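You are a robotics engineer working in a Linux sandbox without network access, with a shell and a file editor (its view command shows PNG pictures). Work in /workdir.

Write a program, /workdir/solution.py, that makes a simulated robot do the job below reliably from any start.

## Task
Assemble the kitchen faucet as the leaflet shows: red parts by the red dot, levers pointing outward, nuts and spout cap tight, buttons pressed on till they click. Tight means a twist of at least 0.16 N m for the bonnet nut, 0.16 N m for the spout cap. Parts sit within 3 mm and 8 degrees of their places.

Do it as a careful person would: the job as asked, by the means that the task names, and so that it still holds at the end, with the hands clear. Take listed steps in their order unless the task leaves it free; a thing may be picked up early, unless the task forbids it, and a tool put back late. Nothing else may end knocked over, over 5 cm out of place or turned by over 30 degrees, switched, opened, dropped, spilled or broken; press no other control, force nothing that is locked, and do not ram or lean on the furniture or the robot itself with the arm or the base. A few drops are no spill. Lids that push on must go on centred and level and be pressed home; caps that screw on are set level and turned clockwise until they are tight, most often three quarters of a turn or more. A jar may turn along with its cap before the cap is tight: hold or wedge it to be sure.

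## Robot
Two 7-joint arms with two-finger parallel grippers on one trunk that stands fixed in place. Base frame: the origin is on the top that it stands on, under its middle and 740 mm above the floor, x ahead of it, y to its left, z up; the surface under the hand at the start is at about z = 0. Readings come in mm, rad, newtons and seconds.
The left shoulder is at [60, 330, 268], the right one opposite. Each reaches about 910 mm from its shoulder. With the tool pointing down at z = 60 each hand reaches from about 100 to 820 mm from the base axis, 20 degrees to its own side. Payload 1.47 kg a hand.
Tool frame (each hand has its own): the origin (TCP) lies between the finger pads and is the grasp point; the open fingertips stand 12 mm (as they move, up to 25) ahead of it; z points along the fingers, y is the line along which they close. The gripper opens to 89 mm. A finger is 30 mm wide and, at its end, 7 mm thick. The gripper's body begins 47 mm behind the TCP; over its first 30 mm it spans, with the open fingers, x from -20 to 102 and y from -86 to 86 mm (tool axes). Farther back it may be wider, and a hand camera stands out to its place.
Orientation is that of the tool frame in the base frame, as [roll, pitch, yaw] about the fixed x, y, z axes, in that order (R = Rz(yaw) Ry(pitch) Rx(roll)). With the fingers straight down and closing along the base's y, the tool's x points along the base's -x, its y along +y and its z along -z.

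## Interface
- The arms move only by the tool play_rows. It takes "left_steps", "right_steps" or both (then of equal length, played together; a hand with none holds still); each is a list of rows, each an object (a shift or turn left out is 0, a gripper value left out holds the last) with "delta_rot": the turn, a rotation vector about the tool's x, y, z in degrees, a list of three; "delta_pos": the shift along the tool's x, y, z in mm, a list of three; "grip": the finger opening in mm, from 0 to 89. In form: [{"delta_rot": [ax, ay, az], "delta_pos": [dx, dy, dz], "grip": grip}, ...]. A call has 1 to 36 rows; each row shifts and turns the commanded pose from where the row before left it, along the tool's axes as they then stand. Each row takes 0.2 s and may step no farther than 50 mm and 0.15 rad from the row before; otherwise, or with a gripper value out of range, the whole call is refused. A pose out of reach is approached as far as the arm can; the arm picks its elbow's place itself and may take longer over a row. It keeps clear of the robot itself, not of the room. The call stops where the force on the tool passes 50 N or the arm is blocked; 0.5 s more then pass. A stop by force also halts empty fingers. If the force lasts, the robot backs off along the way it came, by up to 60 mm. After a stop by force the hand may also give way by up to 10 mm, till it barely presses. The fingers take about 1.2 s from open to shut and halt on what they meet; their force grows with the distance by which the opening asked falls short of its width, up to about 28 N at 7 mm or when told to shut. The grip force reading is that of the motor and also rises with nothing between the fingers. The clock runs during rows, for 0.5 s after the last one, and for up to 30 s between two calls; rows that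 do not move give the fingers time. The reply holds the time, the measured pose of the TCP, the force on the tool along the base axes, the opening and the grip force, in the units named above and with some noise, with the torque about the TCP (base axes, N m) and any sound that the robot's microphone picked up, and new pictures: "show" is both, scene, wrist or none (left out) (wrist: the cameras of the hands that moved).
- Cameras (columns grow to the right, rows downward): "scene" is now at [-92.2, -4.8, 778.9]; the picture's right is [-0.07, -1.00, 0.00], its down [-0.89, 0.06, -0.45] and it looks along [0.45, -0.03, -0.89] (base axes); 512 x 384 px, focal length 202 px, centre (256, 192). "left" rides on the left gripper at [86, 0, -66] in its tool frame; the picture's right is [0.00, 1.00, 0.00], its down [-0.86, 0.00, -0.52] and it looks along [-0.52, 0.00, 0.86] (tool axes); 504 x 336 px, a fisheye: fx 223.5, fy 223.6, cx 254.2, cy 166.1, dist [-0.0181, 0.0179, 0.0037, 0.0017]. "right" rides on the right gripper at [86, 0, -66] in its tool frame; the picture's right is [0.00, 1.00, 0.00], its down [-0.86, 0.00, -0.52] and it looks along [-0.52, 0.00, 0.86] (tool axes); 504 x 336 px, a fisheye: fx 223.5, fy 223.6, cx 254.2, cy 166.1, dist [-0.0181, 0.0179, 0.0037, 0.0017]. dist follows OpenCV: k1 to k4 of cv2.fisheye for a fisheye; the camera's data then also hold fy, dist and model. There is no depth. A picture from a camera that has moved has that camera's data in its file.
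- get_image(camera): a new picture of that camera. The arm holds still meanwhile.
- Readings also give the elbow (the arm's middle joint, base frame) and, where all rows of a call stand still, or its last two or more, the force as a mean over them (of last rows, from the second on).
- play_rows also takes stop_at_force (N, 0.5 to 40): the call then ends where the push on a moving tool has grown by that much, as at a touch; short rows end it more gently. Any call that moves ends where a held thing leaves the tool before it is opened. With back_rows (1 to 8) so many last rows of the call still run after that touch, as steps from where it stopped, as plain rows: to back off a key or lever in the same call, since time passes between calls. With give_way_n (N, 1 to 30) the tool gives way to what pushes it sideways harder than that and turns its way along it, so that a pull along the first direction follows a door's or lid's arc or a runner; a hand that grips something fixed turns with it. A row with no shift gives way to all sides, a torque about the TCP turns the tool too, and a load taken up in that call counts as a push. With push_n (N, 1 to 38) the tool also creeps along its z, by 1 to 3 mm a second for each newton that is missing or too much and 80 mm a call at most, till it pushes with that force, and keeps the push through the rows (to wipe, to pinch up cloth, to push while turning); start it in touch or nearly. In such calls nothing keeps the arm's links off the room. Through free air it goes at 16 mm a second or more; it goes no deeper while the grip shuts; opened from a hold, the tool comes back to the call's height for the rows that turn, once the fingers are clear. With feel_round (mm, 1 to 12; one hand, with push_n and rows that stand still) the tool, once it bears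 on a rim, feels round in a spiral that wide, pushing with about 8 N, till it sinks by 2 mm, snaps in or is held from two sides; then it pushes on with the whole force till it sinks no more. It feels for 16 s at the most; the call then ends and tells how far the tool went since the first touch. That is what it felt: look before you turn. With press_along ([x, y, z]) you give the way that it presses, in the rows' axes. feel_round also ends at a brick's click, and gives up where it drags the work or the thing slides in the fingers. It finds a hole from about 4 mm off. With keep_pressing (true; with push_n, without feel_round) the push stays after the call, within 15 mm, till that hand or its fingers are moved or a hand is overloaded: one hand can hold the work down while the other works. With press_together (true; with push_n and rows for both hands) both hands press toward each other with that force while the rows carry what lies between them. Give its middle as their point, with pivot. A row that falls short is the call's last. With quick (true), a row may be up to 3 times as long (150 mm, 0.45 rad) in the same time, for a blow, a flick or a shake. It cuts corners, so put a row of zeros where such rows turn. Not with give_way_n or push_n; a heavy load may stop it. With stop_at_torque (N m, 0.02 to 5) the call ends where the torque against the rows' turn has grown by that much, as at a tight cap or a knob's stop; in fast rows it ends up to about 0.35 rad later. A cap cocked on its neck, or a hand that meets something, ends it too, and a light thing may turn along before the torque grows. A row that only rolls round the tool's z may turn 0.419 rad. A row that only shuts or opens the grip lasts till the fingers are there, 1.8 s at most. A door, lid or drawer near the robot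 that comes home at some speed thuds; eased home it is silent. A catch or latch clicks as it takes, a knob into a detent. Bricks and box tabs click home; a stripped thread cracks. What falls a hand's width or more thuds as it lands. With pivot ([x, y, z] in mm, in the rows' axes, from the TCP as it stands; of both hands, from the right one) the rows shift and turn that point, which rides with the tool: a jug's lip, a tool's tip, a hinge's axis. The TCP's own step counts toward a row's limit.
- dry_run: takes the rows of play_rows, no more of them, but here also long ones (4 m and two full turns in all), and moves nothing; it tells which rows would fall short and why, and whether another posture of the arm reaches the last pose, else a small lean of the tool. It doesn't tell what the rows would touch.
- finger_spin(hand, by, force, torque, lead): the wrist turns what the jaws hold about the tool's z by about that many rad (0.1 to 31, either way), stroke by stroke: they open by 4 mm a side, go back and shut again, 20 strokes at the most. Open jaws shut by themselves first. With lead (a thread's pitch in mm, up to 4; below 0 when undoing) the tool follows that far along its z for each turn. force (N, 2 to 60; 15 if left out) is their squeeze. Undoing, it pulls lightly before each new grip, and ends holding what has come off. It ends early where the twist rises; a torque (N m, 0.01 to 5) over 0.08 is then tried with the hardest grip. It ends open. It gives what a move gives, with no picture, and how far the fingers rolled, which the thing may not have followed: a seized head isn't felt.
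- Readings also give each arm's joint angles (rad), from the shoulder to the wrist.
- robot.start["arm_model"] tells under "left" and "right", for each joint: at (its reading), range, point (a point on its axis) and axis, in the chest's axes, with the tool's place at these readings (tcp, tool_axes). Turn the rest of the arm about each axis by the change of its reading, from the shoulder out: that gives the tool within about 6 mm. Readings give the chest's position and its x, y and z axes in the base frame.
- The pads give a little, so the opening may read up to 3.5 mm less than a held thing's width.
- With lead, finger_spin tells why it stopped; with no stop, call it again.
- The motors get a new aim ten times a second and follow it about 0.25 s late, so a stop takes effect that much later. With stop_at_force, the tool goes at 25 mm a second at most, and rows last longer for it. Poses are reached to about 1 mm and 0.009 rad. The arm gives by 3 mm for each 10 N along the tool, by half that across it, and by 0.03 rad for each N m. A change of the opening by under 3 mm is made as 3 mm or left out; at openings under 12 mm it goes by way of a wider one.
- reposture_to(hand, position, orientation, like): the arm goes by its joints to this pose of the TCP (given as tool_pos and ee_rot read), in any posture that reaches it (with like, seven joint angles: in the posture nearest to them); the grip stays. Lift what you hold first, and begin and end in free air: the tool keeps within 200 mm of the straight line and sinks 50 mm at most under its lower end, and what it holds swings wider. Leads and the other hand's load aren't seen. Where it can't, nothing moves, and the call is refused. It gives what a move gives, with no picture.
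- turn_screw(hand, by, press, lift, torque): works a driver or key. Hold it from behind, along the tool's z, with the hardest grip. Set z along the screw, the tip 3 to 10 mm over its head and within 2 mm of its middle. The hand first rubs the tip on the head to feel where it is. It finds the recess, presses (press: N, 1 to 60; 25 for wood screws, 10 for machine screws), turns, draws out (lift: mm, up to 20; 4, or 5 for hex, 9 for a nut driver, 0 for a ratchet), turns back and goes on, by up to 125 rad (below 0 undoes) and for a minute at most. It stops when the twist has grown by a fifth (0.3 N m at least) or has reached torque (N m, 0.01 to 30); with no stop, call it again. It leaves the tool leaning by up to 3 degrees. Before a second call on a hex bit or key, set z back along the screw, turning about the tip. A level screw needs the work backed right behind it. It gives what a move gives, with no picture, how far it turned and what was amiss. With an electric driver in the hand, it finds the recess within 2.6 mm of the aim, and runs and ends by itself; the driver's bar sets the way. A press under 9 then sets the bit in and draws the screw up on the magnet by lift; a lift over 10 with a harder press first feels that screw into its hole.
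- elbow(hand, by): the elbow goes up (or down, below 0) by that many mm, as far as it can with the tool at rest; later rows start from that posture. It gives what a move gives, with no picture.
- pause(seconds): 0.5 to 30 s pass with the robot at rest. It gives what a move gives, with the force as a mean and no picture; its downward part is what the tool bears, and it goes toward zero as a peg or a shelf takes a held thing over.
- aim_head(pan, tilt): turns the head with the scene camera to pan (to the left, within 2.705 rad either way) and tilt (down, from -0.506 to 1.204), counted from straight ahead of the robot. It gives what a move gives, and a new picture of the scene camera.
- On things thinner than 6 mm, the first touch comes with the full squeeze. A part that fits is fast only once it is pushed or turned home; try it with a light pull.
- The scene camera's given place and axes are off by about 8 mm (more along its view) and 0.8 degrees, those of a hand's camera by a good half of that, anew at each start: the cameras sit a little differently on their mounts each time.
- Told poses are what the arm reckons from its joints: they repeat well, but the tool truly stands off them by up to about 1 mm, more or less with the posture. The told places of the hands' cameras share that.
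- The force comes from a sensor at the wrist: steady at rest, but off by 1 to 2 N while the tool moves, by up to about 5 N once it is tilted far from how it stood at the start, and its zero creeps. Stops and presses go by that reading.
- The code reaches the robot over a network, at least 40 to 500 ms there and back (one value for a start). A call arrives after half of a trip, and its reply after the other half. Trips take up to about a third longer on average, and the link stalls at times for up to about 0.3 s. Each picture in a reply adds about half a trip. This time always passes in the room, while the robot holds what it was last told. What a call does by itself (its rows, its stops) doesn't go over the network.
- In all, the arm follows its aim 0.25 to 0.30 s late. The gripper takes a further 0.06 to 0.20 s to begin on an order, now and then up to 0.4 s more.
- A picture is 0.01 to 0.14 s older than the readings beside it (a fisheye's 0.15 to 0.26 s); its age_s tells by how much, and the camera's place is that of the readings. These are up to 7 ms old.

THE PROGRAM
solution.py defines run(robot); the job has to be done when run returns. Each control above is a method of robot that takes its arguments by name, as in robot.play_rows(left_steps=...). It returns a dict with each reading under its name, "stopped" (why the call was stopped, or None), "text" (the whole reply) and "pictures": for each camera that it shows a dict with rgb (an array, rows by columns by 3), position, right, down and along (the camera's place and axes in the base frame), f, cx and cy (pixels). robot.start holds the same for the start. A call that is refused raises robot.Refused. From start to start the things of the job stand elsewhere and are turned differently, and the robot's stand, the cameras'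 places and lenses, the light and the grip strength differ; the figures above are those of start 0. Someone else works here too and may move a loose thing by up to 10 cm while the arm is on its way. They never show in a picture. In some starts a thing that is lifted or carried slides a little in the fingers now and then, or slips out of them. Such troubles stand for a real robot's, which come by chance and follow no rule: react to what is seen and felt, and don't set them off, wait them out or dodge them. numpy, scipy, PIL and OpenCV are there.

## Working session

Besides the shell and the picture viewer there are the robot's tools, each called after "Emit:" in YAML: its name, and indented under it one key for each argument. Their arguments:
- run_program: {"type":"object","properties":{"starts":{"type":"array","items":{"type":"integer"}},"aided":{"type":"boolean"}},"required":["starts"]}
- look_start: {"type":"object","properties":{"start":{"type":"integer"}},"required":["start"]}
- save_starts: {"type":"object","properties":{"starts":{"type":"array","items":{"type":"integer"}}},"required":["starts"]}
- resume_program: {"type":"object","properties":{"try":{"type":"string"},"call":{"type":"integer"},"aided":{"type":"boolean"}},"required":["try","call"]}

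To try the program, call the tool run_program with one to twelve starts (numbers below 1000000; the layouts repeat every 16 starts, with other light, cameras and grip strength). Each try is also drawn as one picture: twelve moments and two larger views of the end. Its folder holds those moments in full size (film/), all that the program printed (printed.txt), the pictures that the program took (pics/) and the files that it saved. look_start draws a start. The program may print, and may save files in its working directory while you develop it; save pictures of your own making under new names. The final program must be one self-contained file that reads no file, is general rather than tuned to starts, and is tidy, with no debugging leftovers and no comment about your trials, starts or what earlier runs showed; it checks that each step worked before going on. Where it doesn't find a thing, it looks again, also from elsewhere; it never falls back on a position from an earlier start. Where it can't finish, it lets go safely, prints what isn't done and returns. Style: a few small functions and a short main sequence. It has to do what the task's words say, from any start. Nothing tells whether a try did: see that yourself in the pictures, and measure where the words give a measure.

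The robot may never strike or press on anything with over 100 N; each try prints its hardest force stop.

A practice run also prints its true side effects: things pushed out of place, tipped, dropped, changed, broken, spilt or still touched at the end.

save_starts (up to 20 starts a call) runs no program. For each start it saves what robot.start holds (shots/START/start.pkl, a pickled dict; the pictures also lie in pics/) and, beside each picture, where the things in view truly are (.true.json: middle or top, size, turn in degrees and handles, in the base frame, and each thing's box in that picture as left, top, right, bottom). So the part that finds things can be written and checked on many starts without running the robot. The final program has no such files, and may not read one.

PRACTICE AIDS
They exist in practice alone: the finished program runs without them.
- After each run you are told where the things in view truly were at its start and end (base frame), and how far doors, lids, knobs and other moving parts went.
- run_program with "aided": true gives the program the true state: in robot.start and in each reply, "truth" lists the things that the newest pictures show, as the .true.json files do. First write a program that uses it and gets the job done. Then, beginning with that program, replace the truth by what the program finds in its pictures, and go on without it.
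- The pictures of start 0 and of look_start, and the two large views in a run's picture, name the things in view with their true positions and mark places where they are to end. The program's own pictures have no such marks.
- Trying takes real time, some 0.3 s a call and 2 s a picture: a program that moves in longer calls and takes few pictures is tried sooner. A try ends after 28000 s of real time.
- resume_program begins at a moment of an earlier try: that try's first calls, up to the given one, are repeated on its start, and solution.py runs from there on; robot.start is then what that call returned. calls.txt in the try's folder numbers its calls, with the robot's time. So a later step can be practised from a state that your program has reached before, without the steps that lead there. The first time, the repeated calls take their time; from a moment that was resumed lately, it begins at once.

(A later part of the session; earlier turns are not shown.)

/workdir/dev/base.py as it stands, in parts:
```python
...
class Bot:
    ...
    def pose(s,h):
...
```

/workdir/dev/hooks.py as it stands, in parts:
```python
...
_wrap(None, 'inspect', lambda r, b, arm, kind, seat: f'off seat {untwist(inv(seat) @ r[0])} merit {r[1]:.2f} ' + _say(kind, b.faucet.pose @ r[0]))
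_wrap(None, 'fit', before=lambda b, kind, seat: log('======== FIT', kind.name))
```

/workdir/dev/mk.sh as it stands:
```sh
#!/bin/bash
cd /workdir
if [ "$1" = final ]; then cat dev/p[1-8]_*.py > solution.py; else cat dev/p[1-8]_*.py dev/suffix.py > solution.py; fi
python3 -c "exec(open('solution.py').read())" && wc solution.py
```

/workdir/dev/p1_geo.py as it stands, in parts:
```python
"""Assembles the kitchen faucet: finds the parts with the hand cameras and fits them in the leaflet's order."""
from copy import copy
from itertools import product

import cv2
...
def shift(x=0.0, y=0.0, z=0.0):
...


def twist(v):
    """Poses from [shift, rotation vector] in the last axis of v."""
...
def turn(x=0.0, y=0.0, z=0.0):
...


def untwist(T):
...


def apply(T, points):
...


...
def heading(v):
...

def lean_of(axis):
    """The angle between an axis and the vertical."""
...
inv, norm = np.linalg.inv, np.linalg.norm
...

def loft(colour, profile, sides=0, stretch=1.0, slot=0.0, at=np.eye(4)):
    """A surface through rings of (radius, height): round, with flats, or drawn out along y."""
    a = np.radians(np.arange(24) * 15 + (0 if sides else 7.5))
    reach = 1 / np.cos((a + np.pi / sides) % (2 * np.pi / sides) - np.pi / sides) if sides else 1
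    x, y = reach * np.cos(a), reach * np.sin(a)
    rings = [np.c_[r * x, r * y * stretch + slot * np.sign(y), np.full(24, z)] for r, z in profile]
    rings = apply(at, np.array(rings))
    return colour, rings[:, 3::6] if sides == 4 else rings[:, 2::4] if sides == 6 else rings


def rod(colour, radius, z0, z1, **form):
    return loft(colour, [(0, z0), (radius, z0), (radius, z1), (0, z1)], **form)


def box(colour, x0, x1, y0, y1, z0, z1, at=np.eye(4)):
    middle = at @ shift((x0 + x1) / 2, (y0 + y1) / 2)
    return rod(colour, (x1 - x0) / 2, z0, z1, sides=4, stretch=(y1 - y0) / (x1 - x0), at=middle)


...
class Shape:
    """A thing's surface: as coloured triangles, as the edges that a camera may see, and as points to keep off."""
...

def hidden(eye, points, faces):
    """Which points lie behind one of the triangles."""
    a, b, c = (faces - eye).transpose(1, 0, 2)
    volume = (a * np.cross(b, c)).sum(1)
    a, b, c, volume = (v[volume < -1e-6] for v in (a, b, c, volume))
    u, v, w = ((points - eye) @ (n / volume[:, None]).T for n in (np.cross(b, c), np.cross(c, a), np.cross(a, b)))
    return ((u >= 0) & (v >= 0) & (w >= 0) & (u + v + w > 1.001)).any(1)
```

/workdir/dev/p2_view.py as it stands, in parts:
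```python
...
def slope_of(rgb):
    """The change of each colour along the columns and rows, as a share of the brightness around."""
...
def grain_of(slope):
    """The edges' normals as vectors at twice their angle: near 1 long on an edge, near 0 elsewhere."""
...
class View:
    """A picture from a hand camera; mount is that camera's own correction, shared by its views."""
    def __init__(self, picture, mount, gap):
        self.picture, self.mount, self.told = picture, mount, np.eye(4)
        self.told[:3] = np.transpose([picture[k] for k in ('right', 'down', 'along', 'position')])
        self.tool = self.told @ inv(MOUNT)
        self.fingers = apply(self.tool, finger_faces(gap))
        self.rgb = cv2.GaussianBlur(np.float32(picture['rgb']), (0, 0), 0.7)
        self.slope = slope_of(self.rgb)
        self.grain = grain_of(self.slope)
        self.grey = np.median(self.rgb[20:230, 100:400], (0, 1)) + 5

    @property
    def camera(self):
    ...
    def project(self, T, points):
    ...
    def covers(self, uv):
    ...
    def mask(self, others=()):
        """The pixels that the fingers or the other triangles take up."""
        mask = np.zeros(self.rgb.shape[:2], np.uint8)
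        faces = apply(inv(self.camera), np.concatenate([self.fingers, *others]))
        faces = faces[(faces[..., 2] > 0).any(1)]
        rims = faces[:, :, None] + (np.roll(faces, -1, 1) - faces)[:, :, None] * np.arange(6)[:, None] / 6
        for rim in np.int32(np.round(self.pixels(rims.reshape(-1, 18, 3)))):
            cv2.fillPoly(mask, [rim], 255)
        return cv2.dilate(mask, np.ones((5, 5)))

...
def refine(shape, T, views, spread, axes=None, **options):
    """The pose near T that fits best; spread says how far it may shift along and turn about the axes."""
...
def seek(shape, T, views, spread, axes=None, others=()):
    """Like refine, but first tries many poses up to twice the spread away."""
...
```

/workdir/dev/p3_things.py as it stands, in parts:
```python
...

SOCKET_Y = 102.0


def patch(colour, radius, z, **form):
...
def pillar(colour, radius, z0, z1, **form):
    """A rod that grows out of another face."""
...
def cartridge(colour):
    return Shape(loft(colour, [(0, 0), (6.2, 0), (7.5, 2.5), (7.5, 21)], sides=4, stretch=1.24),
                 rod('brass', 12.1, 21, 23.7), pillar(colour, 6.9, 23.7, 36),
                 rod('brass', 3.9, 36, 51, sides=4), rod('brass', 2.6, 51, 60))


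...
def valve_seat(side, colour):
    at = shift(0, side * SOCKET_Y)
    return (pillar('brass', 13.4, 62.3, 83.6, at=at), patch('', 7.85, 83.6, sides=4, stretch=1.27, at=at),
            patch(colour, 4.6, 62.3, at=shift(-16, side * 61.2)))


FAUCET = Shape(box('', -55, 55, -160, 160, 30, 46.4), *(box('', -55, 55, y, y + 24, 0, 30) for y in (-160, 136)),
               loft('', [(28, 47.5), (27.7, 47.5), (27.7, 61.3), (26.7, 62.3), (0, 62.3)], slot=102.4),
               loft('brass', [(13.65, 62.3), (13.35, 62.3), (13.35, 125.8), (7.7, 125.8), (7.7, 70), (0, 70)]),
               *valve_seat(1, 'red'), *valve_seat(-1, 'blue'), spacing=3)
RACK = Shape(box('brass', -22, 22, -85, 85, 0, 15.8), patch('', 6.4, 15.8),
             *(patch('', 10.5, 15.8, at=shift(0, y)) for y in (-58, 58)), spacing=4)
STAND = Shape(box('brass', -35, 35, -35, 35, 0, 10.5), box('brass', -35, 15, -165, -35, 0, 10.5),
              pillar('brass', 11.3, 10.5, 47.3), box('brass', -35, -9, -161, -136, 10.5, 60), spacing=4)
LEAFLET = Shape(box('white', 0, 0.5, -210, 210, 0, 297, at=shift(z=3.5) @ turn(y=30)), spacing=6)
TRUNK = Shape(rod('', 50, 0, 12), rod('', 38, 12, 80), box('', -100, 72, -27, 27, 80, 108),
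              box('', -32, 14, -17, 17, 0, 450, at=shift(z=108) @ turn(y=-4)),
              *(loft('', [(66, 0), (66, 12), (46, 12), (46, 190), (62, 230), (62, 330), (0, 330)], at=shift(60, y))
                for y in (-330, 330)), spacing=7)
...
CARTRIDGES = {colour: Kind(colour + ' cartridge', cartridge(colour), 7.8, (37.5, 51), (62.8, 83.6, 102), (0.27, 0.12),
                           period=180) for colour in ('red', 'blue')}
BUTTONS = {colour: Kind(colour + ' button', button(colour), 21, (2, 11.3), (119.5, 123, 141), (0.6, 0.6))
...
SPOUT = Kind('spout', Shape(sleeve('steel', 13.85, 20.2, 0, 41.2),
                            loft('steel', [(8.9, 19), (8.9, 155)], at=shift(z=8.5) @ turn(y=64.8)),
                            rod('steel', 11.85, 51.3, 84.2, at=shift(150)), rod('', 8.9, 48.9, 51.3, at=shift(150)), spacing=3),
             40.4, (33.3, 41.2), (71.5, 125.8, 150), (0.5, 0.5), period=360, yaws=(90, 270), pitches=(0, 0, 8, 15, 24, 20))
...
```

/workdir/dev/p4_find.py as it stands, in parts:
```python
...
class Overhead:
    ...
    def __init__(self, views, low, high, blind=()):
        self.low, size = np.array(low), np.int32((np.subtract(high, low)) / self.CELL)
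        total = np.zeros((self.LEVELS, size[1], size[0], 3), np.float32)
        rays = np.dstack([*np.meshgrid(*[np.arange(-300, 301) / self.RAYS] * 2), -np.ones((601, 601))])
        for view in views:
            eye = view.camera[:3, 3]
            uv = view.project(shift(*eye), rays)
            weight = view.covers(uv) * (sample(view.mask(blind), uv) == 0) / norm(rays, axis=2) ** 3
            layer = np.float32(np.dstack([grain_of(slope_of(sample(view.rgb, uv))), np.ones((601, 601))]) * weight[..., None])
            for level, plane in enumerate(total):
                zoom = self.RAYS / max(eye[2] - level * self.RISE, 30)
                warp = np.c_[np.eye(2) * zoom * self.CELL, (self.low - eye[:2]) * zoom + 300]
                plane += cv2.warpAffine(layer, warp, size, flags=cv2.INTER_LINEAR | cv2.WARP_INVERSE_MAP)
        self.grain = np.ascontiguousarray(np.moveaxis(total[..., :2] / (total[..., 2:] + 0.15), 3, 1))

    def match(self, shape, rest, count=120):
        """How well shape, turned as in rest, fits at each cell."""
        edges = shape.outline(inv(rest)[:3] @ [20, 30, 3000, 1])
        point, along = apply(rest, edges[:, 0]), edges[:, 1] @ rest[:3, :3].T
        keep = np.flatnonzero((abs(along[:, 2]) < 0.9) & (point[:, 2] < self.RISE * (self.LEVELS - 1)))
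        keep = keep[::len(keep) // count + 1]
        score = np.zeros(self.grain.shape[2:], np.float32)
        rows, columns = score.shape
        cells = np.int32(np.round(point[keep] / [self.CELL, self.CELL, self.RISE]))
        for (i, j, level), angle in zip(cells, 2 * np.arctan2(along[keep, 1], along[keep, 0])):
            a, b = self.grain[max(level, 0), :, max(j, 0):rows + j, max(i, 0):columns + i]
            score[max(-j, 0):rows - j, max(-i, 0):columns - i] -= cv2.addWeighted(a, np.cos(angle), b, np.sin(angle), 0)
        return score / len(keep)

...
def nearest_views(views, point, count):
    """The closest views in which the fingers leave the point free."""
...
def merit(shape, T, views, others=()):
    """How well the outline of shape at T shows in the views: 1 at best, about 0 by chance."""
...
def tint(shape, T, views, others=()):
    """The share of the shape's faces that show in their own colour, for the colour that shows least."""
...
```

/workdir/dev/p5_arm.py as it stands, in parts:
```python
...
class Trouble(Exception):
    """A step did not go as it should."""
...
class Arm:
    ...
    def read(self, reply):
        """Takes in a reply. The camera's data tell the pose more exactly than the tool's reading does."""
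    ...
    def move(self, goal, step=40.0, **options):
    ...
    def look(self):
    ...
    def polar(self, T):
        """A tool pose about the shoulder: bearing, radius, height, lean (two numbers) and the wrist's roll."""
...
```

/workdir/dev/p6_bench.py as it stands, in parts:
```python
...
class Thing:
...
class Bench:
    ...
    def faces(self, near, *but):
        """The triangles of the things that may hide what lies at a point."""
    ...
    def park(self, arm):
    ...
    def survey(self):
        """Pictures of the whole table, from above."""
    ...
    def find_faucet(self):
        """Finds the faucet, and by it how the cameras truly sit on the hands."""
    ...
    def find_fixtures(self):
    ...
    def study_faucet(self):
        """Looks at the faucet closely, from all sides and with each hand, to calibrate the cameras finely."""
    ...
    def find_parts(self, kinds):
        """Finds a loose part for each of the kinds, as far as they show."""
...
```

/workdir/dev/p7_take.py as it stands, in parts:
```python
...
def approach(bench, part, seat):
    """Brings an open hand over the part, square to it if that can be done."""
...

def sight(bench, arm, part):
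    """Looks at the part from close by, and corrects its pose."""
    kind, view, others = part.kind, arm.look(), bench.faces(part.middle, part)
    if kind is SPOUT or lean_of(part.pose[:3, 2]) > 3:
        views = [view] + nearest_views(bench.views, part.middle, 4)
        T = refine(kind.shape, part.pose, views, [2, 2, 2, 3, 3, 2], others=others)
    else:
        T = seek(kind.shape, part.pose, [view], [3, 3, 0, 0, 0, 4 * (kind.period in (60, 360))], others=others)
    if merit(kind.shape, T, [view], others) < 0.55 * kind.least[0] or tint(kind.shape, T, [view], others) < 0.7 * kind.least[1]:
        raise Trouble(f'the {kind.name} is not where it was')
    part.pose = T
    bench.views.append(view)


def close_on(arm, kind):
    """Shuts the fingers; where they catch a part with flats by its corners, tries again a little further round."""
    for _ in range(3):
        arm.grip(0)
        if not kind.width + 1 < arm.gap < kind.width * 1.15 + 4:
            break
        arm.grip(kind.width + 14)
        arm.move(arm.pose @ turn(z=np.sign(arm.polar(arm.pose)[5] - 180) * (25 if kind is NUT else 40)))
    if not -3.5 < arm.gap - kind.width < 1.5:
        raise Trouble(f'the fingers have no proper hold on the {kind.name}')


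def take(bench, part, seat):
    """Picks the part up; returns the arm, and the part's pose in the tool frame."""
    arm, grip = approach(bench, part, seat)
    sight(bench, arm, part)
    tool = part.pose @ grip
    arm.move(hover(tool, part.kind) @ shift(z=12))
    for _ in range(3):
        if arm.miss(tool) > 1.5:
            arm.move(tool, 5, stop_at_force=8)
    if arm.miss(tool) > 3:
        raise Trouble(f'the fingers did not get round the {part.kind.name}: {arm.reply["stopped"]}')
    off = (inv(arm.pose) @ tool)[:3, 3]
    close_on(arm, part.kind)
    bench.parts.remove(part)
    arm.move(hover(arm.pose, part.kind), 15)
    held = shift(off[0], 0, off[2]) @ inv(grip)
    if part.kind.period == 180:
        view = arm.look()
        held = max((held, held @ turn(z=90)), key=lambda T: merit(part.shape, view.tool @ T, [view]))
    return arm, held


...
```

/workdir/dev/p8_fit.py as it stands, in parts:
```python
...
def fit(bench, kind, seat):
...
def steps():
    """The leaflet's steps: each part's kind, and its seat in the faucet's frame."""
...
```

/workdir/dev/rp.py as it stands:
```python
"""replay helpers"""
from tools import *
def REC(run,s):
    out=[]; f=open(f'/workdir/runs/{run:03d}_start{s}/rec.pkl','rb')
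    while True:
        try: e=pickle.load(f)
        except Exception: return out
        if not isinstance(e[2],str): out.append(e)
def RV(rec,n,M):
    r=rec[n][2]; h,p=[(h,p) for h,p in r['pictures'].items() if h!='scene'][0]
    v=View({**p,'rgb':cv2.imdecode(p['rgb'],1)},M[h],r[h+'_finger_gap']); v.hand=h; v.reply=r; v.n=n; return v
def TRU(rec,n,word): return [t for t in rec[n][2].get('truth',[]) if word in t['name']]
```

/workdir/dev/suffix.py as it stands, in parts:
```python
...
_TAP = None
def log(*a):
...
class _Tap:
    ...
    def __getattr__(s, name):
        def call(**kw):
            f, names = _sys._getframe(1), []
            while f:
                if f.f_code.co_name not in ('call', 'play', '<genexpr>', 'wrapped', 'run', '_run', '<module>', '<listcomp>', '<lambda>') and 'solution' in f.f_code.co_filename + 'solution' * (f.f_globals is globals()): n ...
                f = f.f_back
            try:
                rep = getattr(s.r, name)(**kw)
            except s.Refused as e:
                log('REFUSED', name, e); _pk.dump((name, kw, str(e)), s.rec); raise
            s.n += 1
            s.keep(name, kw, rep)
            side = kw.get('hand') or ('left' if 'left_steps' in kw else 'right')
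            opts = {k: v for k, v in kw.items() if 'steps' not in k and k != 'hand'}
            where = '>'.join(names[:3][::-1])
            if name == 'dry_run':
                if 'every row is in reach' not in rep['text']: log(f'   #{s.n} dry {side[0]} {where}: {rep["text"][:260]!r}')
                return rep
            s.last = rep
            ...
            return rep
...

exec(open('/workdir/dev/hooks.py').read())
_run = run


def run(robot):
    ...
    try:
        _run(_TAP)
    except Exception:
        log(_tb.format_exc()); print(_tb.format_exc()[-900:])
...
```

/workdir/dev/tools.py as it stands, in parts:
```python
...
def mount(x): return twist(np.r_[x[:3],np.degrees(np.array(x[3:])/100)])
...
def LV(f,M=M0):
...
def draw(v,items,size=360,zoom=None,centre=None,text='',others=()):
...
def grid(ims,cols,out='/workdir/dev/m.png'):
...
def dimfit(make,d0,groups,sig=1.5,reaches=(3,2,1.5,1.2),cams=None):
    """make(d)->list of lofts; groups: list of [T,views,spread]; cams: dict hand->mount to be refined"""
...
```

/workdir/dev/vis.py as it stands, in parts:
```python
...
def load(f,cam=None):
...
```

View /workdir/dev/m.png

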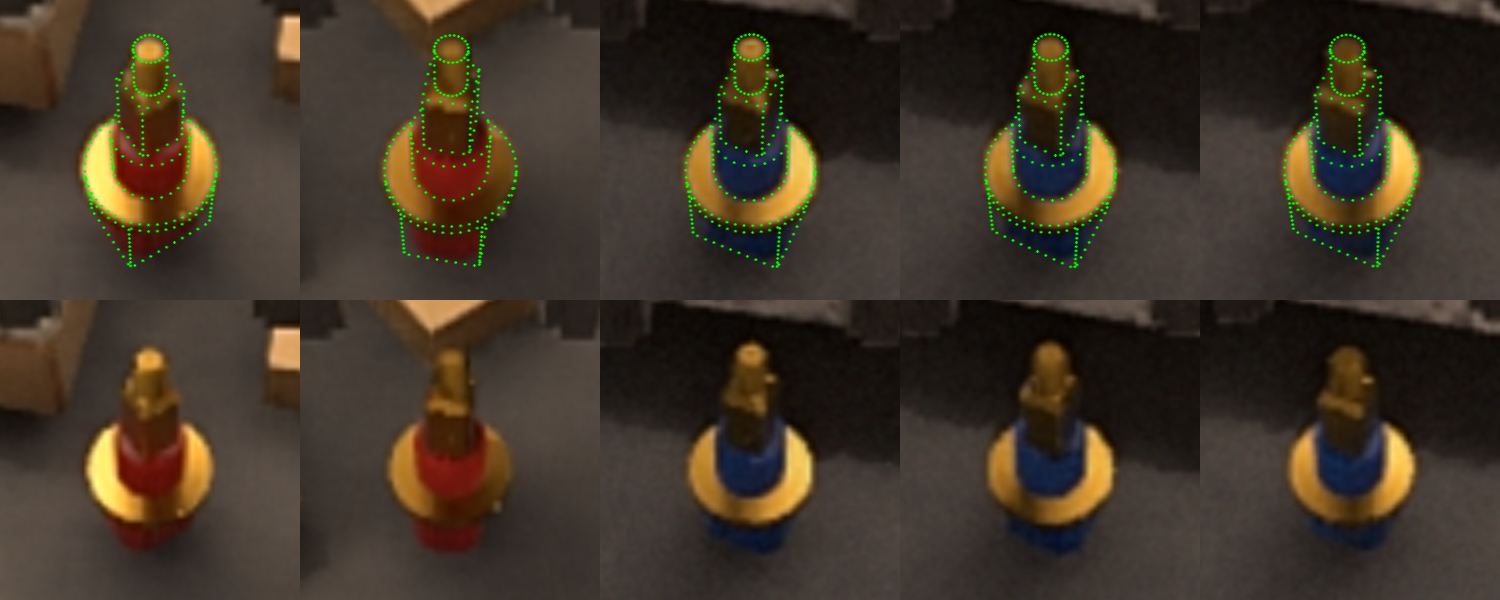

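```bash
cd /workdir/dev; ls ../runs/004_start0 ../runs/005_start0 ../runs/006_start0 | tr '\n' ' '; cat > t18.py <<'EOF'
from rp import *
rec=REC(20,0); M={'right':twist([0.4,-1,-3.1,-.2,-.2,.2]),'left':twist([.2,1.5,-3.4,-.1,-.2,.1])}
V=[RV(rec,n,M) for n in (82,147,152,156,170,237,51,54,57,60,66,69,72,75)]
for f in sorted(glob.glob('/workdir/runs/00[456]_start0/*.pkl')):
    try: V.append(LV(f)); V[-1].n=f[14:]
    except Exception as e: pass
C=[]
for v in V:
    for t in v.reply.get('truth',[]):
        if 'cartridge' in t['name']:
            c=np.array(t['centre'])-[0,0,18]; d=c-v.camera[:3,3]
            if v.covers(v.project(shift(*c),np.zeros((1,3))))[0] and norm(d)<200: C.append((np.hypot(*d[:2])/norm(d)**2,v,t,c,norm(d)))
C.sort(key=lambda c:-c[0]); ims=[]
for _,v,t,c,d in C[:10]:
    im=draw(v,[],300,zoom=d/22,centre=v.project(shift(*c),np.zeros((1,3)))[0],text=f'{v.n} {t["yaw"]} look {heading(c-v.camera[:3,3]):.0f}')
    ims.append(np.uint8(255*(im/255)**0.6))
grid(ims,5)
EOF
python3 t18.py
```

```text
../runs/004_start0: bell0.pkl bell1.pkl but1.pkl calls.txt cap0.pkl cc0.pkl cold0.pkl cold1.pkl cold2.pkl div0.pkl div1.pkl film film.png hc0.pkl hc1.pkl hc2.pkl hot0.pkl hot1.pkl leaf0.pkl leaf1.pkl leaf10.pkl leaf11.pkl leaf2.pkl leaf3.pkl leaf4.pkl leaf5.pkl leaf6.pkl leaf7.pkl leaf8.pkl leaf9.pkl lev0.pkl lev1.pkl nut0.pkl nut1.pkl pics post0.pkl post1.pkl post2.pkl printed.txt ring0.pkl ring1.pkl solution.py sp0.pkl sp1.pkl sp2.pkl  ../runs/005_start0: bell_held.pkl bell_hover.pkl bell_open.pkl bell_shut.pkl bell_side0.pkl bell_side1.pkl bell_side2.pkl calR0.pkl calR1.pkl calR2.pkl calR3.pkl calR4.pkl calR5.pkl calR6.pkl calls.txt cart_held.pkl cart_hover.pkl cart_open.pkl cart_shut.pkl cart_side0.pkl cart_side1.pkl cart_side2.pkl div_held.pkl div_hover.pkl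 div_open.pkl div_shut.pkl div_side0.pkl div_side1.pkl div_side2.pkl film film.png fing0.pkl fing12.pkl fing20.pkl fing30.pkl fing45.pkl fing60.pkl fing75.pkl fing89.pkl nut_held.pkl nut_hover.pkl nut_open.pkl nut_shut.pkl nut_side0.pkl nut_side1.pkl nut_side2.pkl pics printed.txt solution.py trunk0.pkl trunk1.pkl  ../runs/006_start0: bell_hover.pkl bell_side0.pkl bell_side1.pkl bell_side2.pkl calls.txt cart_hover.pkl cart_side0.pkl cart_side1.pkl cart_side2.pkl div_hover.pkl div_side0.pkl div_side1.pkl div_side2.pkl film film.png nut_hover.pkl nut_side0.pkl nut_side1.pkl nut_side2.pkl pics printed.txt ring_hover.pkl ring_side0.pkl ring_side1.pkl ring_side2.pkl solution.py 
```

View /workdir/dev/m.png

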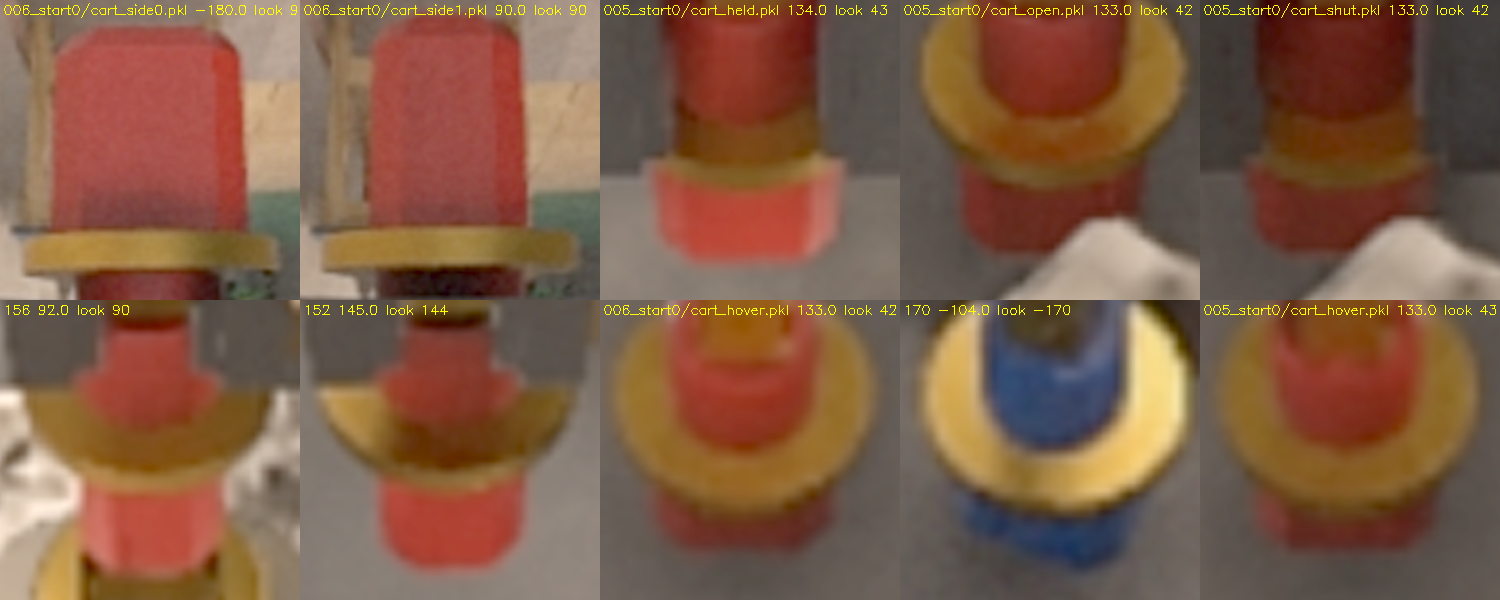

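```bash
cd /workdir/dev; python3 - <<'EOF'
import re
p=open('p1_geo.py').read()
a=p.index("def loft("); b=p.index("def rod(")
p=p[:a]+'''def polygon(count):
    a = (np.arange(count) + 0.5) * 2 * np.pi / count
    return np.c_[np.cos(a), np.sin(a)]


ROUND, SQUARE, HEXAGON = polygon(24), polygon(4) * 2 ** 0.5, polygon(6) / 0.75 ** 0.5


def loft(colour, profile, section=ROUND, slot=0.0, at=np.eye(4)):
    """A surface through rings of (radius, height) with that cross section, drawn apart along y by slot."""
    rings = [np.c_[r * section + [0, slot] * np.sign(section), np.full(len(section), z)] for r, z in profile]
    return colour, apply(at, np.array(rings))


'''+p[b:]
p=p.replace("z0, z1, sides=4, stretch=(y1 - y0) / (x1 - x0), at=middle)","z0, z1, section=SQUARE * [1, (y1 - y0) / (x1 - x0)], at=middle)")
open('p1_geo.py','w').write(p)
p=open('p3_things.py').read()
p=p.replace("SOCKET_Y = 102.0\n","SOCKET_Y = 102.0\nKEY = np.array([(1, 0.87), (0.63, 1.24)] * 4)[[0, 1, 1, 0] * 2] * np.sign(polygon(8))\n")
p=p.replace("sides=4, stretch=1.24)","section=KEY)").replace("sides=4, stretch=1.27","section=KEY").replace("sides=4","section=SQUARE").replace("sides=6","section=HEXAGON")
open('p3_things.py','w').write(p)
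EOF
cat > t19.py <<'EOF'
from rp import *
print(KEY)
rec=REC(20,0); M={'right':twist([0.4,-1,-3.1,-.2,-.2,.2]),'left':twist([.2,1.5,-3.4,-.1,-.2,.1])}
G=[]
for v in [RV(rec,n,M) for n in (82,147,170,237,304)]+[LV('005_start0/cart_hover'),LV('005_start0/cart_open')]:
    t=min([t for t in v.reply['truth'] if 'cartridge' in t['name']],key=lambda t:norm(t['centre']-v.tool[:3,3]))
    G.append([seek(CARTRIDGES['red'].shape,shift(*t['centre'][:2])@turn(z=t['yaw']+90),[v],[1,1,0,0,0,0]),[v],[1,1,0,0,0,0]])
def make(d):
    K=np.array([(1,d['b']/7.5-d['c']/7.5),(1-d['c']/7.5,d['b']/7.5)]*4)[[0,1,1,0]*2]*np.sign(polygon(8))
    return [loft('red',[(0,0),(d['f'],0),(d['a'],2.5),(d['a'],21)],section=K),rod('brass',d['fl'],21,d['z1']),pillar('red',d['p'],d['z1'],d['z2']),rod('brass',d['s'],d['z2'],d['z3'],section=SQUARE),rod('brass',d['t'],d['z3'],d['z4'])]
S=dimfit(make,dict(a=7.5,b=9.3,c=2.8,f=6.2,fl=12.1,z1=23.7,p=6.9,z2=36,s=3.9,z3=51,t=2.6,z4=60),G,sig=0.7)
grid([draw(g[1][0],[(S,g[0])],300) for g in G],4)
EOF
python3 t19.py; python3 t17.py
```

```text
[[ 1.    0.87]
 [ 0.63  1.24]
 [-0.63  1.24]
 [-1.    0.87]
 [-1.   -0.87]
 [-0.63 -1.24]
 [ 0.63 -1.24]
 [ 1.   -0.87]]
{'a': 7.5, 'b': 9.26, 'c': 3.15, 'f': 7.35, 'fl': 12.43, 'z1': 21.09, 'p': 6.89, 'z2': 33.7, 's': 4.16, 'z3': 47.79, 't': 2.18, 'z4': 57.64}
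82 [61 61 58 56 55 54 55 60 61 60 60 57 56 54 54 55 60 62]
147 [58 56 55 52 49 48 49 52 53 54 53 53 51 48 48 49 53 55]
170 [63 64 61 58 54 51 51 53 58 62 64 61 58 55 53 53 54 59]
237 [61 61 59 53 52 49 50 53 58 61 61 58 51 52 51 52 54 59]
304 [60 61 58 53 50 47 48 50 53 59 60 58 53 51 48 50 50 54]
0 110 [45 46 46 44 43 42 42 43 44 45 46 47 44 44 43 43 44 44]
0 10 [48 48 47 48 46 46 46 47 47 47 48 47 47 46 46 47 48 48]
1 20 [57 57 57 55 54 54 54 54 54 55 56 56 54 54 54 54 55 56]
1 10 [48 48 47 46 45 45 44 45 46 46 47 45 44 44 45 45 47 48]
2 80 [49 48 46 46 46 48 48 50 50 49 48 47 46 47 48 48 49 49]
2 0 [50 50 49 48 46 46 47 48 48 49 49 49 48 46 47 48 49 49]
3 140 [51 51 51 51 53 53 52 52 51 50 50 51 51 52 53 52 52 52]
3 0 [45 44 42 41 41 41 43 44 44 44 43 41 40 40 40 43 45 45]
4 110 [56 55 56 55 52 53 53 53 55 56 55 56 56 53 53 53 53 54]
4 0 [50 50 47 45 44 43 44 45 47 48 48 46 45 43 43 44 46 48]
5 10 [44 44 44 44 43 42 42 42 42 43 43 43 43 43 42 42 42 43]
5 0 [53 51 50 48 48 48 49 51 51 51 50 49 48 48 48 50 52 52]
6 30 [45 46 48 48 46 44 42 43 43 45 46 47 47 45 43 42 42 42]
6 0 [42 42 41 40 40 41 42 41 41 41 41 40 40 39 41 42 42 42]
7 160 [47 46 46 46 45 46 46 47 47 47 46 46 46 45 46 47 47 47]
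7 170 [53 52 51 51 50 49 50 50 52 52 51 50 50 50 50 51 51 53]
8 20 [53 54 54 54 54 53 52 52 52 53 54 54 54 54 54 53 52 52]
8 20 [38 39 40 40 38 37 36 36 36 37 38 39 39 39 38 37 36 36]
9 20 [41 41 43 42 42 41 41 39 39 40 41 42 42 43 42 41 40 40]
9 170 [49 48 47 47 47 46 47 49 48 47 47 46 47 46 46 47 49 49]
10 0 [54 53 53 53 52 52 52 52 52 53 52 52 52 52 52 52 53 53]
10 130 [38 38 38 38 39 38 39 39 38 38 38 38 39 40 38 39 39 38]
11 170 [54 53 50 49 48 49 51 53 54 54 53 51 50 49 50 52 53 54]
11 20 [36 36 36 36 36 35 35 35 35 35 36 36 36 36 36 35 36 36]
12 30 [46 45 46 46 45 45 45 45 45 45 45 45 45 44 44 44 45 45]
12 160 [51 50 50 49 50 50 51 51 51 50 51 50 50 51 51 52 52 51]
13 130 [51 50 50 51 52 51 50 50 51 52 51 52 52 52 52 50 51 51]
13 20 [45 45 45 45 44 44 43 44 44 44 44 45 44 44 44 43 44 45]
14 40 [35 35 36 37 37 36 34 34 34 34 34 35 36 36 35 33 34 35]
14 0 [40 39 38 36 35 35 35 36 38 39 38 37 35 34 34 35 37 39]
15 0 [51 51 49 47 46 45 46 48 49 50 49 48 46 45 45 46 49 51]
15 170 [48 48 46 45 44 43 44 46 47 47 47 46 45 44 44 45 47 48]
```

```bash
cd /workdir/dev; cat > ed.py <<'EOF'
def sub(f,a,b,n=1):
    p=open('/workdir/dev/'+f).read()
    assert p.count(a)>=1 and (n==0 or p.count(a)==n),(f,a,p.count(a))
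    open('/workdir/dev/'+f,'w').write(p.replace(a,b))
def func(f,name,new,indent=''):
    """replace def/class name by new text"""
    import re
    p=open('/workdir/dev/'+f).read()
    m=re.search(rf'^{indent}(def|class) {name}\b.*\n(({indent}[ ].*)?\n)*',p,re.M); assert m,(f,name)
    tail=len(m.group(0))-len(m.group(0).rstrip('\n'))
    open('/workdir/dev/'+f,'w').write(p[:m.start()]+(new.strip('\n')+'\n'*tail if new else '')+p[m.end():])
EOF
python3 - <<'EOF'
from ed import *
sub('p1_geo.py',"from copy import copy\n","from copy import copy\nfrom functools import lru_cache\n")
func('p1_geo.py','hidden','''
def hidden(eye, points, faces):
    """Which points lie behind one of the triangles."""
    a, b, c = (faces - eye).transpose(1, 0, 2)
    sides = np.array([np.cross(b, c), np.cross(c, a), np.cross(a, b)])
    volume, rays = (a * sides[0]).sum(1), np.float32(points - eye)
    sides = np.float32(sides[:, volume < -1e-6] / volume[volume < -1e-6, None]).transpose(0, 2, 1)
    shares = (some @ sides for some in np.array_split(rays, len(rays) // 100 + 1))
    return np.concatenate([((u >= 0) & (v >= 0) & (w >= 0) & (u + v + w > 1.001)).any(1) for u, v, w in shares])
''')
sub('p2_view.py','''        self.rgb = cv2.GaussianBlur(np.float32(picture['rgb']), (0, 0), 0.7)
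        self.slope = slope_of(self.rgb)
        self.grain = grain_of(self.slope)
        self.grey = np.median(self.rgb[20:230, 100:400], (0, 1)) + 5
''','''        self.grey = np.median(picture['rgb'][20:230, 100:400], (0, 1)) + 5

    @property
    def rgb(self):
        return cv2.GaussianBlur(np.float32(self.picture['rgb']), (0, 0), 0.7)

    @property
    @lru_cache(6)
    def slope(self):
        return slope_of(self.rgb)

    @property
    @lru_cache(10)
    def grain(self):
        return grain_of(self.slope)
''')
sub('p2_view.py',"np.zeros(self.rgb.shape[:2], np.uint8)","np.zeros(self.picture['rgb'].shape[:2], np.uint8)")
sub('p4_find.py',"        self.grain = np.ascontiguousarray(np.moveaxis(total[..., :2] / (total[..., 2:] + 0.15), 3, 1))",
"        self.grain = np.array([np.int8(125 * np.array([a, b]) / (weight + 0.15)) for a, b, weight in map(cv2.split, total)])")
sub('p4_find.py',"cv2.addWeighted(a, np.cos(angle), b, np.sin(angle), 0)\n        return score / len(keep)","cv2.addWeighted(a, np.cos(angle), b, np.sin(angle), 0, dtype=cv2.CV_32F)\n        return score / (125 * len(keep))")
sub('p3_things.py',"                           period=180) for","                           period=180, yaws=range(0, 360, 90)) for")
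func('p7_take.py','sight','''
def sight(bench, arm, part):
    """Looks at the part from close by, and corrects its pose; tells whether it was about where it was thought to be."""
    kind, view, others = part.kind, arm.look(), bench.faces(part.middle, part)
    if kind is SPOUT or lean_of(part.pose[:3, 2]) > 3:
        views = [view] + nearest_views(bench.views, part.middle, 4)
        T = refine(kind.shape, part.pose, views, [2, 2, 2, 3, 3, 2], others=others)
    else:
        T = seek(kind.shape, part.pose, [view], [3, 3, 0, 0, 0, 4 * (kind.period in (60, 360))], others=others)
    if kind in CARTRIDGES.values():
        yaws = np.arange(0, 180, 10)
        wave = [merit(kind.shape, T @ turn(z=yaw), [view], others) for yaw in yaws] @ np.exp(4j * np.radians(yaws))
        T = T @ turn(z=np.angle(wave, deg=True) / 4)
    if merit(kind.shape, T, [view], others) < 0.55 * kind.least[0] or tint(kind.shape, T, [view], others) < 0.7 * kind.least[1]:
        raise Trouble(f'the {kind.name} is not where it was')
    change, part.pose = untwist(inv(part.pose) @ T), T
    bench.views.append(view)
    return norm(change[:3]) < 5 and norm(change[3:]) < 10
''')
func('p7_take.py','close_on','''
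def close_on(arm, kind):
    """Shuts the fingers; where they catch a part with flats by its corners, tries again a little further round."""
    start, way = arm.pose, np.sign(arm.polar(arm.pose)[5] - 180)
    arm.grip(0)
    for angle in (22, -22, 45) if kind.period in (60, 180) else ():
        if kind.width + 1 < arm.gap < kind.width * 1.15 + 4:
            arm.grip(kind.width + 14)
            arm.move(start @ turn(z=way * angle))
            arm.grip(0)
    if not -3.5 < arm.gap - kind.width < 1.5:
        raise Trouble(f'the fingers have no proper hold on the {kind.name}')
''')
sub('p7_take.py','''    arm, grip = approach(bench, part, seat)
    sight(bench, arm, part)
''','''    for _ in range(3):
        arm, grip = approach(bench, part, seat)
        if sight(bench, arm, part):
            break
''')
func('p8_fit.py','run','''
def assemble(bench, todo):
    troubles = 0
    while todo and troubles < 3:
        try:
            fit(bench, *todo[0])
            print('fitted:', todo.pop(0)[0].name)
        except Trouble as trouble:
            print(trouble)
            troubles += 1
            for arm in bench.arms:
                arm.grip(min(arm.gap + 15, 89))
                arm.move(arm.pose @ shift(z=-40), 15)
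            bench.survey()
            bench.find_fixtures()
            bench.find_parts([kind for kind, _ in todo])
    for arm in bench.arms:
        bench.park(arm)


def run(robot):
    bench, todo = Bench(robot), steps()
    bench.survey()
    bench.find_faucet()
    bench.find_fixtures()
    bench.study_faucet()
    bench.find_parts([kind for kind, _ in todo])
    assemble(bench, todo)
''')
sub('suffix.py',"exec(open('/workdir/dev/hooks.py').read())\n_run = run\n","exec(open('/workdir/dev/state.py').read())\nexec(open('/workdir/dev/hooks.py').read())\n_run = run\n")
sub('suffix.py',"        _run(_TAP)\n","""        if robot.start['time_s'] > 1:
            _resume(_TAP)
        else:
            _run(_TAP)
""")
sub('hooks.py',"before=lambda b, kind, seat: log('======== FIT', kind.name))","before=lambda b, kind, seat: (log('======== FIT', kind.name, 'after call', _TAP.n), _dump(b, kind, seat)))")
EOF
cat > state.py <<'EOF'
import io as _io, glob as _gl, pickle as _pk, os as _os
def _consts():
    C = dict(FAUCET=FAUCET, RACK=RACK, STAND=STAND, LEAFLET=LEAFLET, TRUNK=TRUNK)
    for k, _ in steps(): C[k.name] = k; C[k.name + '.shape'] = k.shape
    return C


def _dump(bench, kind=None, seat=None):
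    names = {id(v): k for k, v in _consts().items()}
    def th(t): return None if t is None else (names.get(id(t.shape)) or vars(t.shape), t.pose, t.kind and t.kind.name, {k: v for k, v in vars(t).items() if k not in ('shape', 'pose', 'kind')})
    step = [i for i, (k, s) in enumerate(steps()) if k is kind and np.allclose(s, seat)]
    st = dict(time=_TAP.last['time_s'], n=_TAP.n, step=step, mounts={a.side: a.mount for a in bench.arms}, bias={a.side: a.bias for a in bench.arms},
              faucet=th(bench.faucet), fixtures=[th(t) for t in bench.fixtures], parts=[th(t) for t in bench.parts], views=[v.source for v in bench.views])
    _pk.dump(st, open(f'state_{_TAP.n}.pkl', 'wb'))


def _records(folder, cache={}):
    if folder not in cache:
        out, f = [], open(folder + '/rec.pkl', 'rb')
        while True:
            try: e = _pk.load(f)
            except Exception: break
            if not isinstance(e[2], str): out.append(e)
        cache[folder] = out
    return cache[folder]


def _view(source, mounts):
    r = _records(source[0])[source[1]][2]
    h, p = [(h, p) for h, p in r['pictures'].items() if h != 'scene'][0]
    v = View({**p, 'rgb': cv2.imdecode(p['rgb'], 1)}, mounts[h], r[h + '_finger_gap'])
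    v.source, v.hand, v.reply, v.n = source, h, r, source[1]
    return v


def _load(path, robot):
    st, C = _pk.load(open(path, 'rb')), _consts()
    def th(t):
        if isinstance(t[0], str): shape = C[t[0]]
        else: shape = Shape.__new__(Shape); vars(shape).update(t[0])
        thing = Thing(shape, t[1], t[2] and C[t[2]]); vars(thing).update(t[3]); return thing
    bench = Bench(robot)
    for a in bench.arms:
        a.mount[:], a.bias = st['mounts'][a.side], st['bias'][a.side]
        a.read({**robot.start, 'pictures': {}})
    bench.faucet, bench.fixtures, bench.parts = th(st['faucet']), [th(t) for t in st['fixtures']], [th(t) for t in st['parts']]
    bench.views = [_view(s, {a.side: a.mount for a in bench.arms}) for s in st['views']]
    return bench, st


def _resume(robot):
    path = open('/workdir/dev/resume.txt').read().strip()
    bench, st = _load(path, robot)
    log('resumed', path, st['time'], robot.start['time_s'])
    assemble(bench, steps()[st['step'][0]:])
EOF
cat >> hooks.py <<'EOF'
_look = Arm.look
def _tagged_look(arm, *a, **k):
    v = _look(arm, *a, **k); v.source = (_os.getcwd(), _TAP.n); return v
Arm.look = _tagged_look
EOF
sed -i "s/'<lambda>')/'<lambda>', '_tagged_look', '_resume', 'assemble')/" suffix.py
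time python3 t14.py 0 11; ./mk.sh
```

```text
0 fix 3 parts 14 t 7 33
11 fix 3 parts 14 t 6 52
 1218  7502 58716 solution.py
real	1m39.239s
user	1m39.776s
sys	0m1.136s
```

```bash
cd /workdir/dev; nohup bash -c 'for i in $(seq 1 90); do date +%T; free -m | sed -n 2p; ps -eo rss,pcpu,args --sort=-rss | head -5 | cut -c1-120; sleep 30; done' > mon.txt 2>&1 &
```

```text
(no output)
```

Emit:
run_program:
  starts: [0,1,3,6]
  aided: true

```text
start 0: the program ran to its end; ended at 1164 s after 685 calls; force stops 0; side effects: none; picture: runs/021_start0/film.png
truly, at the start (base frame, mm): hot cartridge middle [476.0, 135.0, 30.0], turned 133.0 degrees; bell cover middle [268.0, 302.0, 20.0], turned 67.0 degrees; lever handle middle [186.0, -110.0, 8.0], turned -4.0 degrees; cold cartridge middle [489.0, -53.0, 30.0], turned -104.0 degrees; bell cover middle [506.0, 253.0, 20.0], turned 169.0 degrees; lever handle middle [145.0, -169.0, 8.0], turned -169.0 degrees; spray diverter middle [419.0, 362.0, 14.0], turned -9.0 degrees; bearing ring middle [342.0, 343.0, 5.0], turned 91.0 degrees; swivel spout middle [375.0, -396.0, 29.0], turned 144.0 degrees; bonnet nut middle [173.0, 4.0, 8.0], turned -149.0 degrees; hot button middle [202.0, -262.0, 6.0], turned 75.0 degrees; bonnet nut middle [299.0, 65.0, 8.0], turned 24.0 degrees; cold button middle [178.0, -219.0, 6.0], turned -17.0 degrees; spout cap middle [339.0, -264.0, 16.0], turned 27.0 degrees; leaflet middle [654.0, -36.0, 133.0], turned -83.0 degrees
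truly, at the end (base frame, mm): hot cartridge middle [400.0, 52.0, 93.0], turned 89.0 degrees; bell cover middle [400.0, -152.0, 82.0], turned 22.0 degrees; lever handle middle [401.0, 78.0, 110.0], turned 89.0 degrees; cold cartridge middle [400.0, -152.0, 93.0], turned -90.0 degrees; bell cover middle [401.0, 51.0, 82.0], turned 123.0 degrees; lever handle middle [400.0, -179.0, 109.0], turned -90.0 degrees; bearing ring middle [399.0, -50.0, 67.0], turned 45.0 degrees; swivel spout middle [330.0, -48.0, 114.0], turned -92.0 degrees; hot button middle [400.0, 52.0, 125.0], turned 59.0 degrees; cold button middle [400.0, -152.0, 125.0], turned -104.0 degrees; spout cap middle [400.0, -50.0, 128.0], turned 161.0 degrees
fitted: red cartridge
fitted: blue cartridge
fitted: nut
fitted: nut
fitted: bell
fitted: bell
fitted: diverter
fitted: ring
fitted: spout
fitted: cap
fitted: lever
no way to bring the lever to its seat
fitted: lever
fitted: red button
fitted: blue button
cpu 126 mem 338 calls 685

start 1: the program ran to its end; ended at 994 s after 551 calls; force stops 0; side effects: none; picture: runs/021_start1/film.png
truly, at the start (base frame, mm): hot cartridge middle [310.0, -158.0, 30.0], turned -86.0 degrees; bell cover middle [242.0, 310.0, 20.0], turned -61.0 degrees; cold cartridge middle [246.0, 204.0, 30.0], turned -160.0 degrees; bell cover middle [205.0, -16.0, 20.0], turned 155.0 degrees; lever handle middle [312.0, -409.0, 8.0], turned -81.0 degrees; spray diverter middle [302.0, 197.0, 14.0], turned -35.0 degrees; bearing ring middle [343.0, 318.0, 5.0], turned 97.0 degrees; swivel spout middle [509.0, -385.0, 24.0], turned 174.0 degrees; bonnet nut middle [224.0, 112.0, 8.0], turned 129.0 degrees; hot button middle [132.0, -192.0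, 6.0], turned -57.0 degrees; bonnet nut middle [67.0, 103.0, 8.0], turned -165.0 degrees; cold button middle [254.0, -146.0, 6.0], turned -179.0 degrees; spout cap middle [286.0, -259.0, 16.0], turned -167.0 degrees; leaflet middle [602.0, 8.0, 133.0], turned -81.0 degrees
truly, at the end (base frame, mm): hot cartridge middle [400.0, 52.0, 93.0], turned -90.0 degrees; bell cover middle [400.0, -152.0, 82.0], turned -105.0 degrees; lever handle middle [400.0, 79.0, 109.0], turned 90.0 degrees; cold cartridge middle [400.0, -152.0, 93.0], turned -90.0 degrees; bell cover middle [400.0, 52.0, 82.0], turned 141.0 degrees; lever handle middle [400.0, -179.0, 110.0], turned -90.0 degrees; bearing ring middle [401.0, -50.0, 67.0], turned 52.0 degrees; swivel spout middle [330.0, -48.0, 114.0], turned -93.0 degrees; hot button middle [400.0, 52.0, 125.0], turned -103.0 degrees; cold button middle [400.0, -152.0, 125.0], turned -179.0 degrees; spout cap middle [400.0, -50.0, 128.0], turned -46.0 degrees
fitted: red cartridge
fitted: blue cartridge
fitted: nut
fitted: nut
fitted: bell
fitted: bell
fitted: diverter
fitted: ring
fitted: spout
fitted: cap
no way to take the lever
fitted: lever
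fitted: lever
fitted: red button
fitted: blue button
cpu 115 mem 342 calls 551

start 3: the program ran to its end; ended at 1115 s after 597 calls; force stops 0; side effects: none; picture: runs/021_start3/film.png
truly, at the start (base frame, mm): hot cartridge middle [188.0, 189.0, 30.0], turned 42.0 degrees; bell cover middle [92.0, 50.0, 20.0], turned 95.0 degrees; lever handle middle [283.0, -1.0, 8.0], turned -173.0 degrees; cold cartridge middle [462.0, 286.0, 30.0], turned 33.0 degrees; bell cover middle [579.0, 212.0, 20.0], turned -159.0 degrees; lever handle middle [332.0, -402.0, 8.0], turned 169.0 degrees; spray diverter middle [350.0, 262.0, 14.0], turned 167.0 degrees; bearing ring middle [494.0, 3.0, 5.0], turned 79.0 degrees; swivel spout middle [440.0, -372.0, 25.0], turned -141.0 degrees; bonnet nut middle [156.0, -18.0, 8.0], turned -88.0 degrees; hot button middle [180.0, -305.0, 6.0], turned -139.0 degrees; bonnet nut middle [304.0, 156.0, 8.0], turned 94.0 degrees; cold button middle [146.0, -235.0, 6.0], turned 29.0 degrees; spout cap middle [315.0, -298.0, 16.0], turned 63.0 degrees
truly, at the end (base frame, mm): hot cartridge middle [400.0, 52.0, 93.0], turned 90.0 degrees; bell cover middle [401.0, -152.0, 82.0], turned 79.0 degrees; lever handle middle [400.0, 78.0, 110.0], turned 90.0 degrees; cold cartridge middle [400.0, -152.0, 93.0], turned 90.0 degrees; bell cover middle [400.0, 52.0, 82.0], turned 171.0 degrees; lever handle middle [401.0, -179.0, 109.0], turned -90.0 degrees; bearing ring middle [400.0, -51.0, 67.0], turned 50.0 degrees; swivel spout middle [330.0, -49.0, 114.0], turned -91.0 degrees; hot button middle [400.0, 52.0, 125.0], turned -94.0 degrees; cold button middle [400.0, -152.0, 125.0], turned -87.0 degrees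; spout cap middle [400.0, -50.0, 128.0], turned -142.0 degrees
fitted: red cartridge
fitted: blue cartridge
fitted: nut
fitted: nut
fitted: bell
fitted: bell
fitted: diverter
fitted: ring
fitted: spout
fitted: cap
fitted: lever
fitted: lever
fitted: red button
fitted: blue button
cpu 248 mem 322 calls 597

start 6: the program ran to its end; ended at 1207 s after 645 calls; force stops 0; side effects: none; picture: runs/021_start6/film.png
truly, at the start (base frame, mm): hot cartridge middle [483.0, 21.0, 30.0], turned -26.0 degrees; bell cover middle [306.0, 221.0, 20.0], turned 19.0 degrees; lever handle middle [158.0, -405.0, 8.0], turned 52.0 degrees; cold cartridge middle [487.0, 270.0, 30.0], turned -169.0 degrees; bell cover middle [266.0, -84.0, 20.0], turned -112.0 degrees; lever handle middle [331.0, -393.0, 8.0], turned 59.0 degrees; spray diverter middle [357.0, 350.0, 14.0], turned 46.0 degrees; bearing ring middle [105.0, 62.0, 5.0], turned 103.0 degrees; swivel spout middle [495.0, -382.0, 31.0], turned 64.0 degrees; bonnet nut middle [299.0, 27.0, 8.0], turned -86.0 degrees; hot button middle [181.0, -194.0, 6.0], turned 8.0 degrees; bonnet nut middle [205.0, 336.0, 8.0], turned 27.0 degrees; cold button middle [150.0, -236.0, 6.0], turned 22.0 degrees; spout cap middle [315.0, -301.0, 16.0], turned 176.0 degrees; leaflet middle [638.0, 13.0, 133.0], turned -95.0 degrees
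truly, at the end (base frame, mm): hot cartridge middle [400.0, 52.0, 93.0], turned -89.0 degrees; bell cover middle [401.0, -152.0, 82.0], turned -26.0 degrees; lever handle middle [400.0, -179.0, 110.0], turned -90.0 degrees; cold cartridge middle [400.0, -152.0, 93.0], turned 90.0 degrees; bell cover middle [401.0, 52.0, 82.0], turned -112.0 degrees; lever handle middle [400.0, 78.0, 110.0], turned 90.0 degrees; spray diverter middle [400.0, -51.0, 122.0], turned 1.0 degrees; bearing ring middle [400.0, -50.0, 67.0], turned 133.0 degrees; swivel spout middle [330.0, -48.0, 114.0], turned -93.0 degrees; hot button middle [400.0, 52.0, 125.0], turned 12.0 degrees; cold button middle [400.0, -152.0, 125.0], turned -103.0 degrees; spout cap middle [400.0, -50.0, 128.0], turned -38.0 degrees
fitted: red cartridge
fitted: blue cartridge
fitted: nut
fitted: nut
fitted: bell
fitted: bell
fitted: diverter
fitted: ring
fitted: spout
the cap has slipped out
fitted: cap
fitted: lever
fitted: lever
fitted: red button
fitted: blue button
cpu 127 mem 335 calls 645
```

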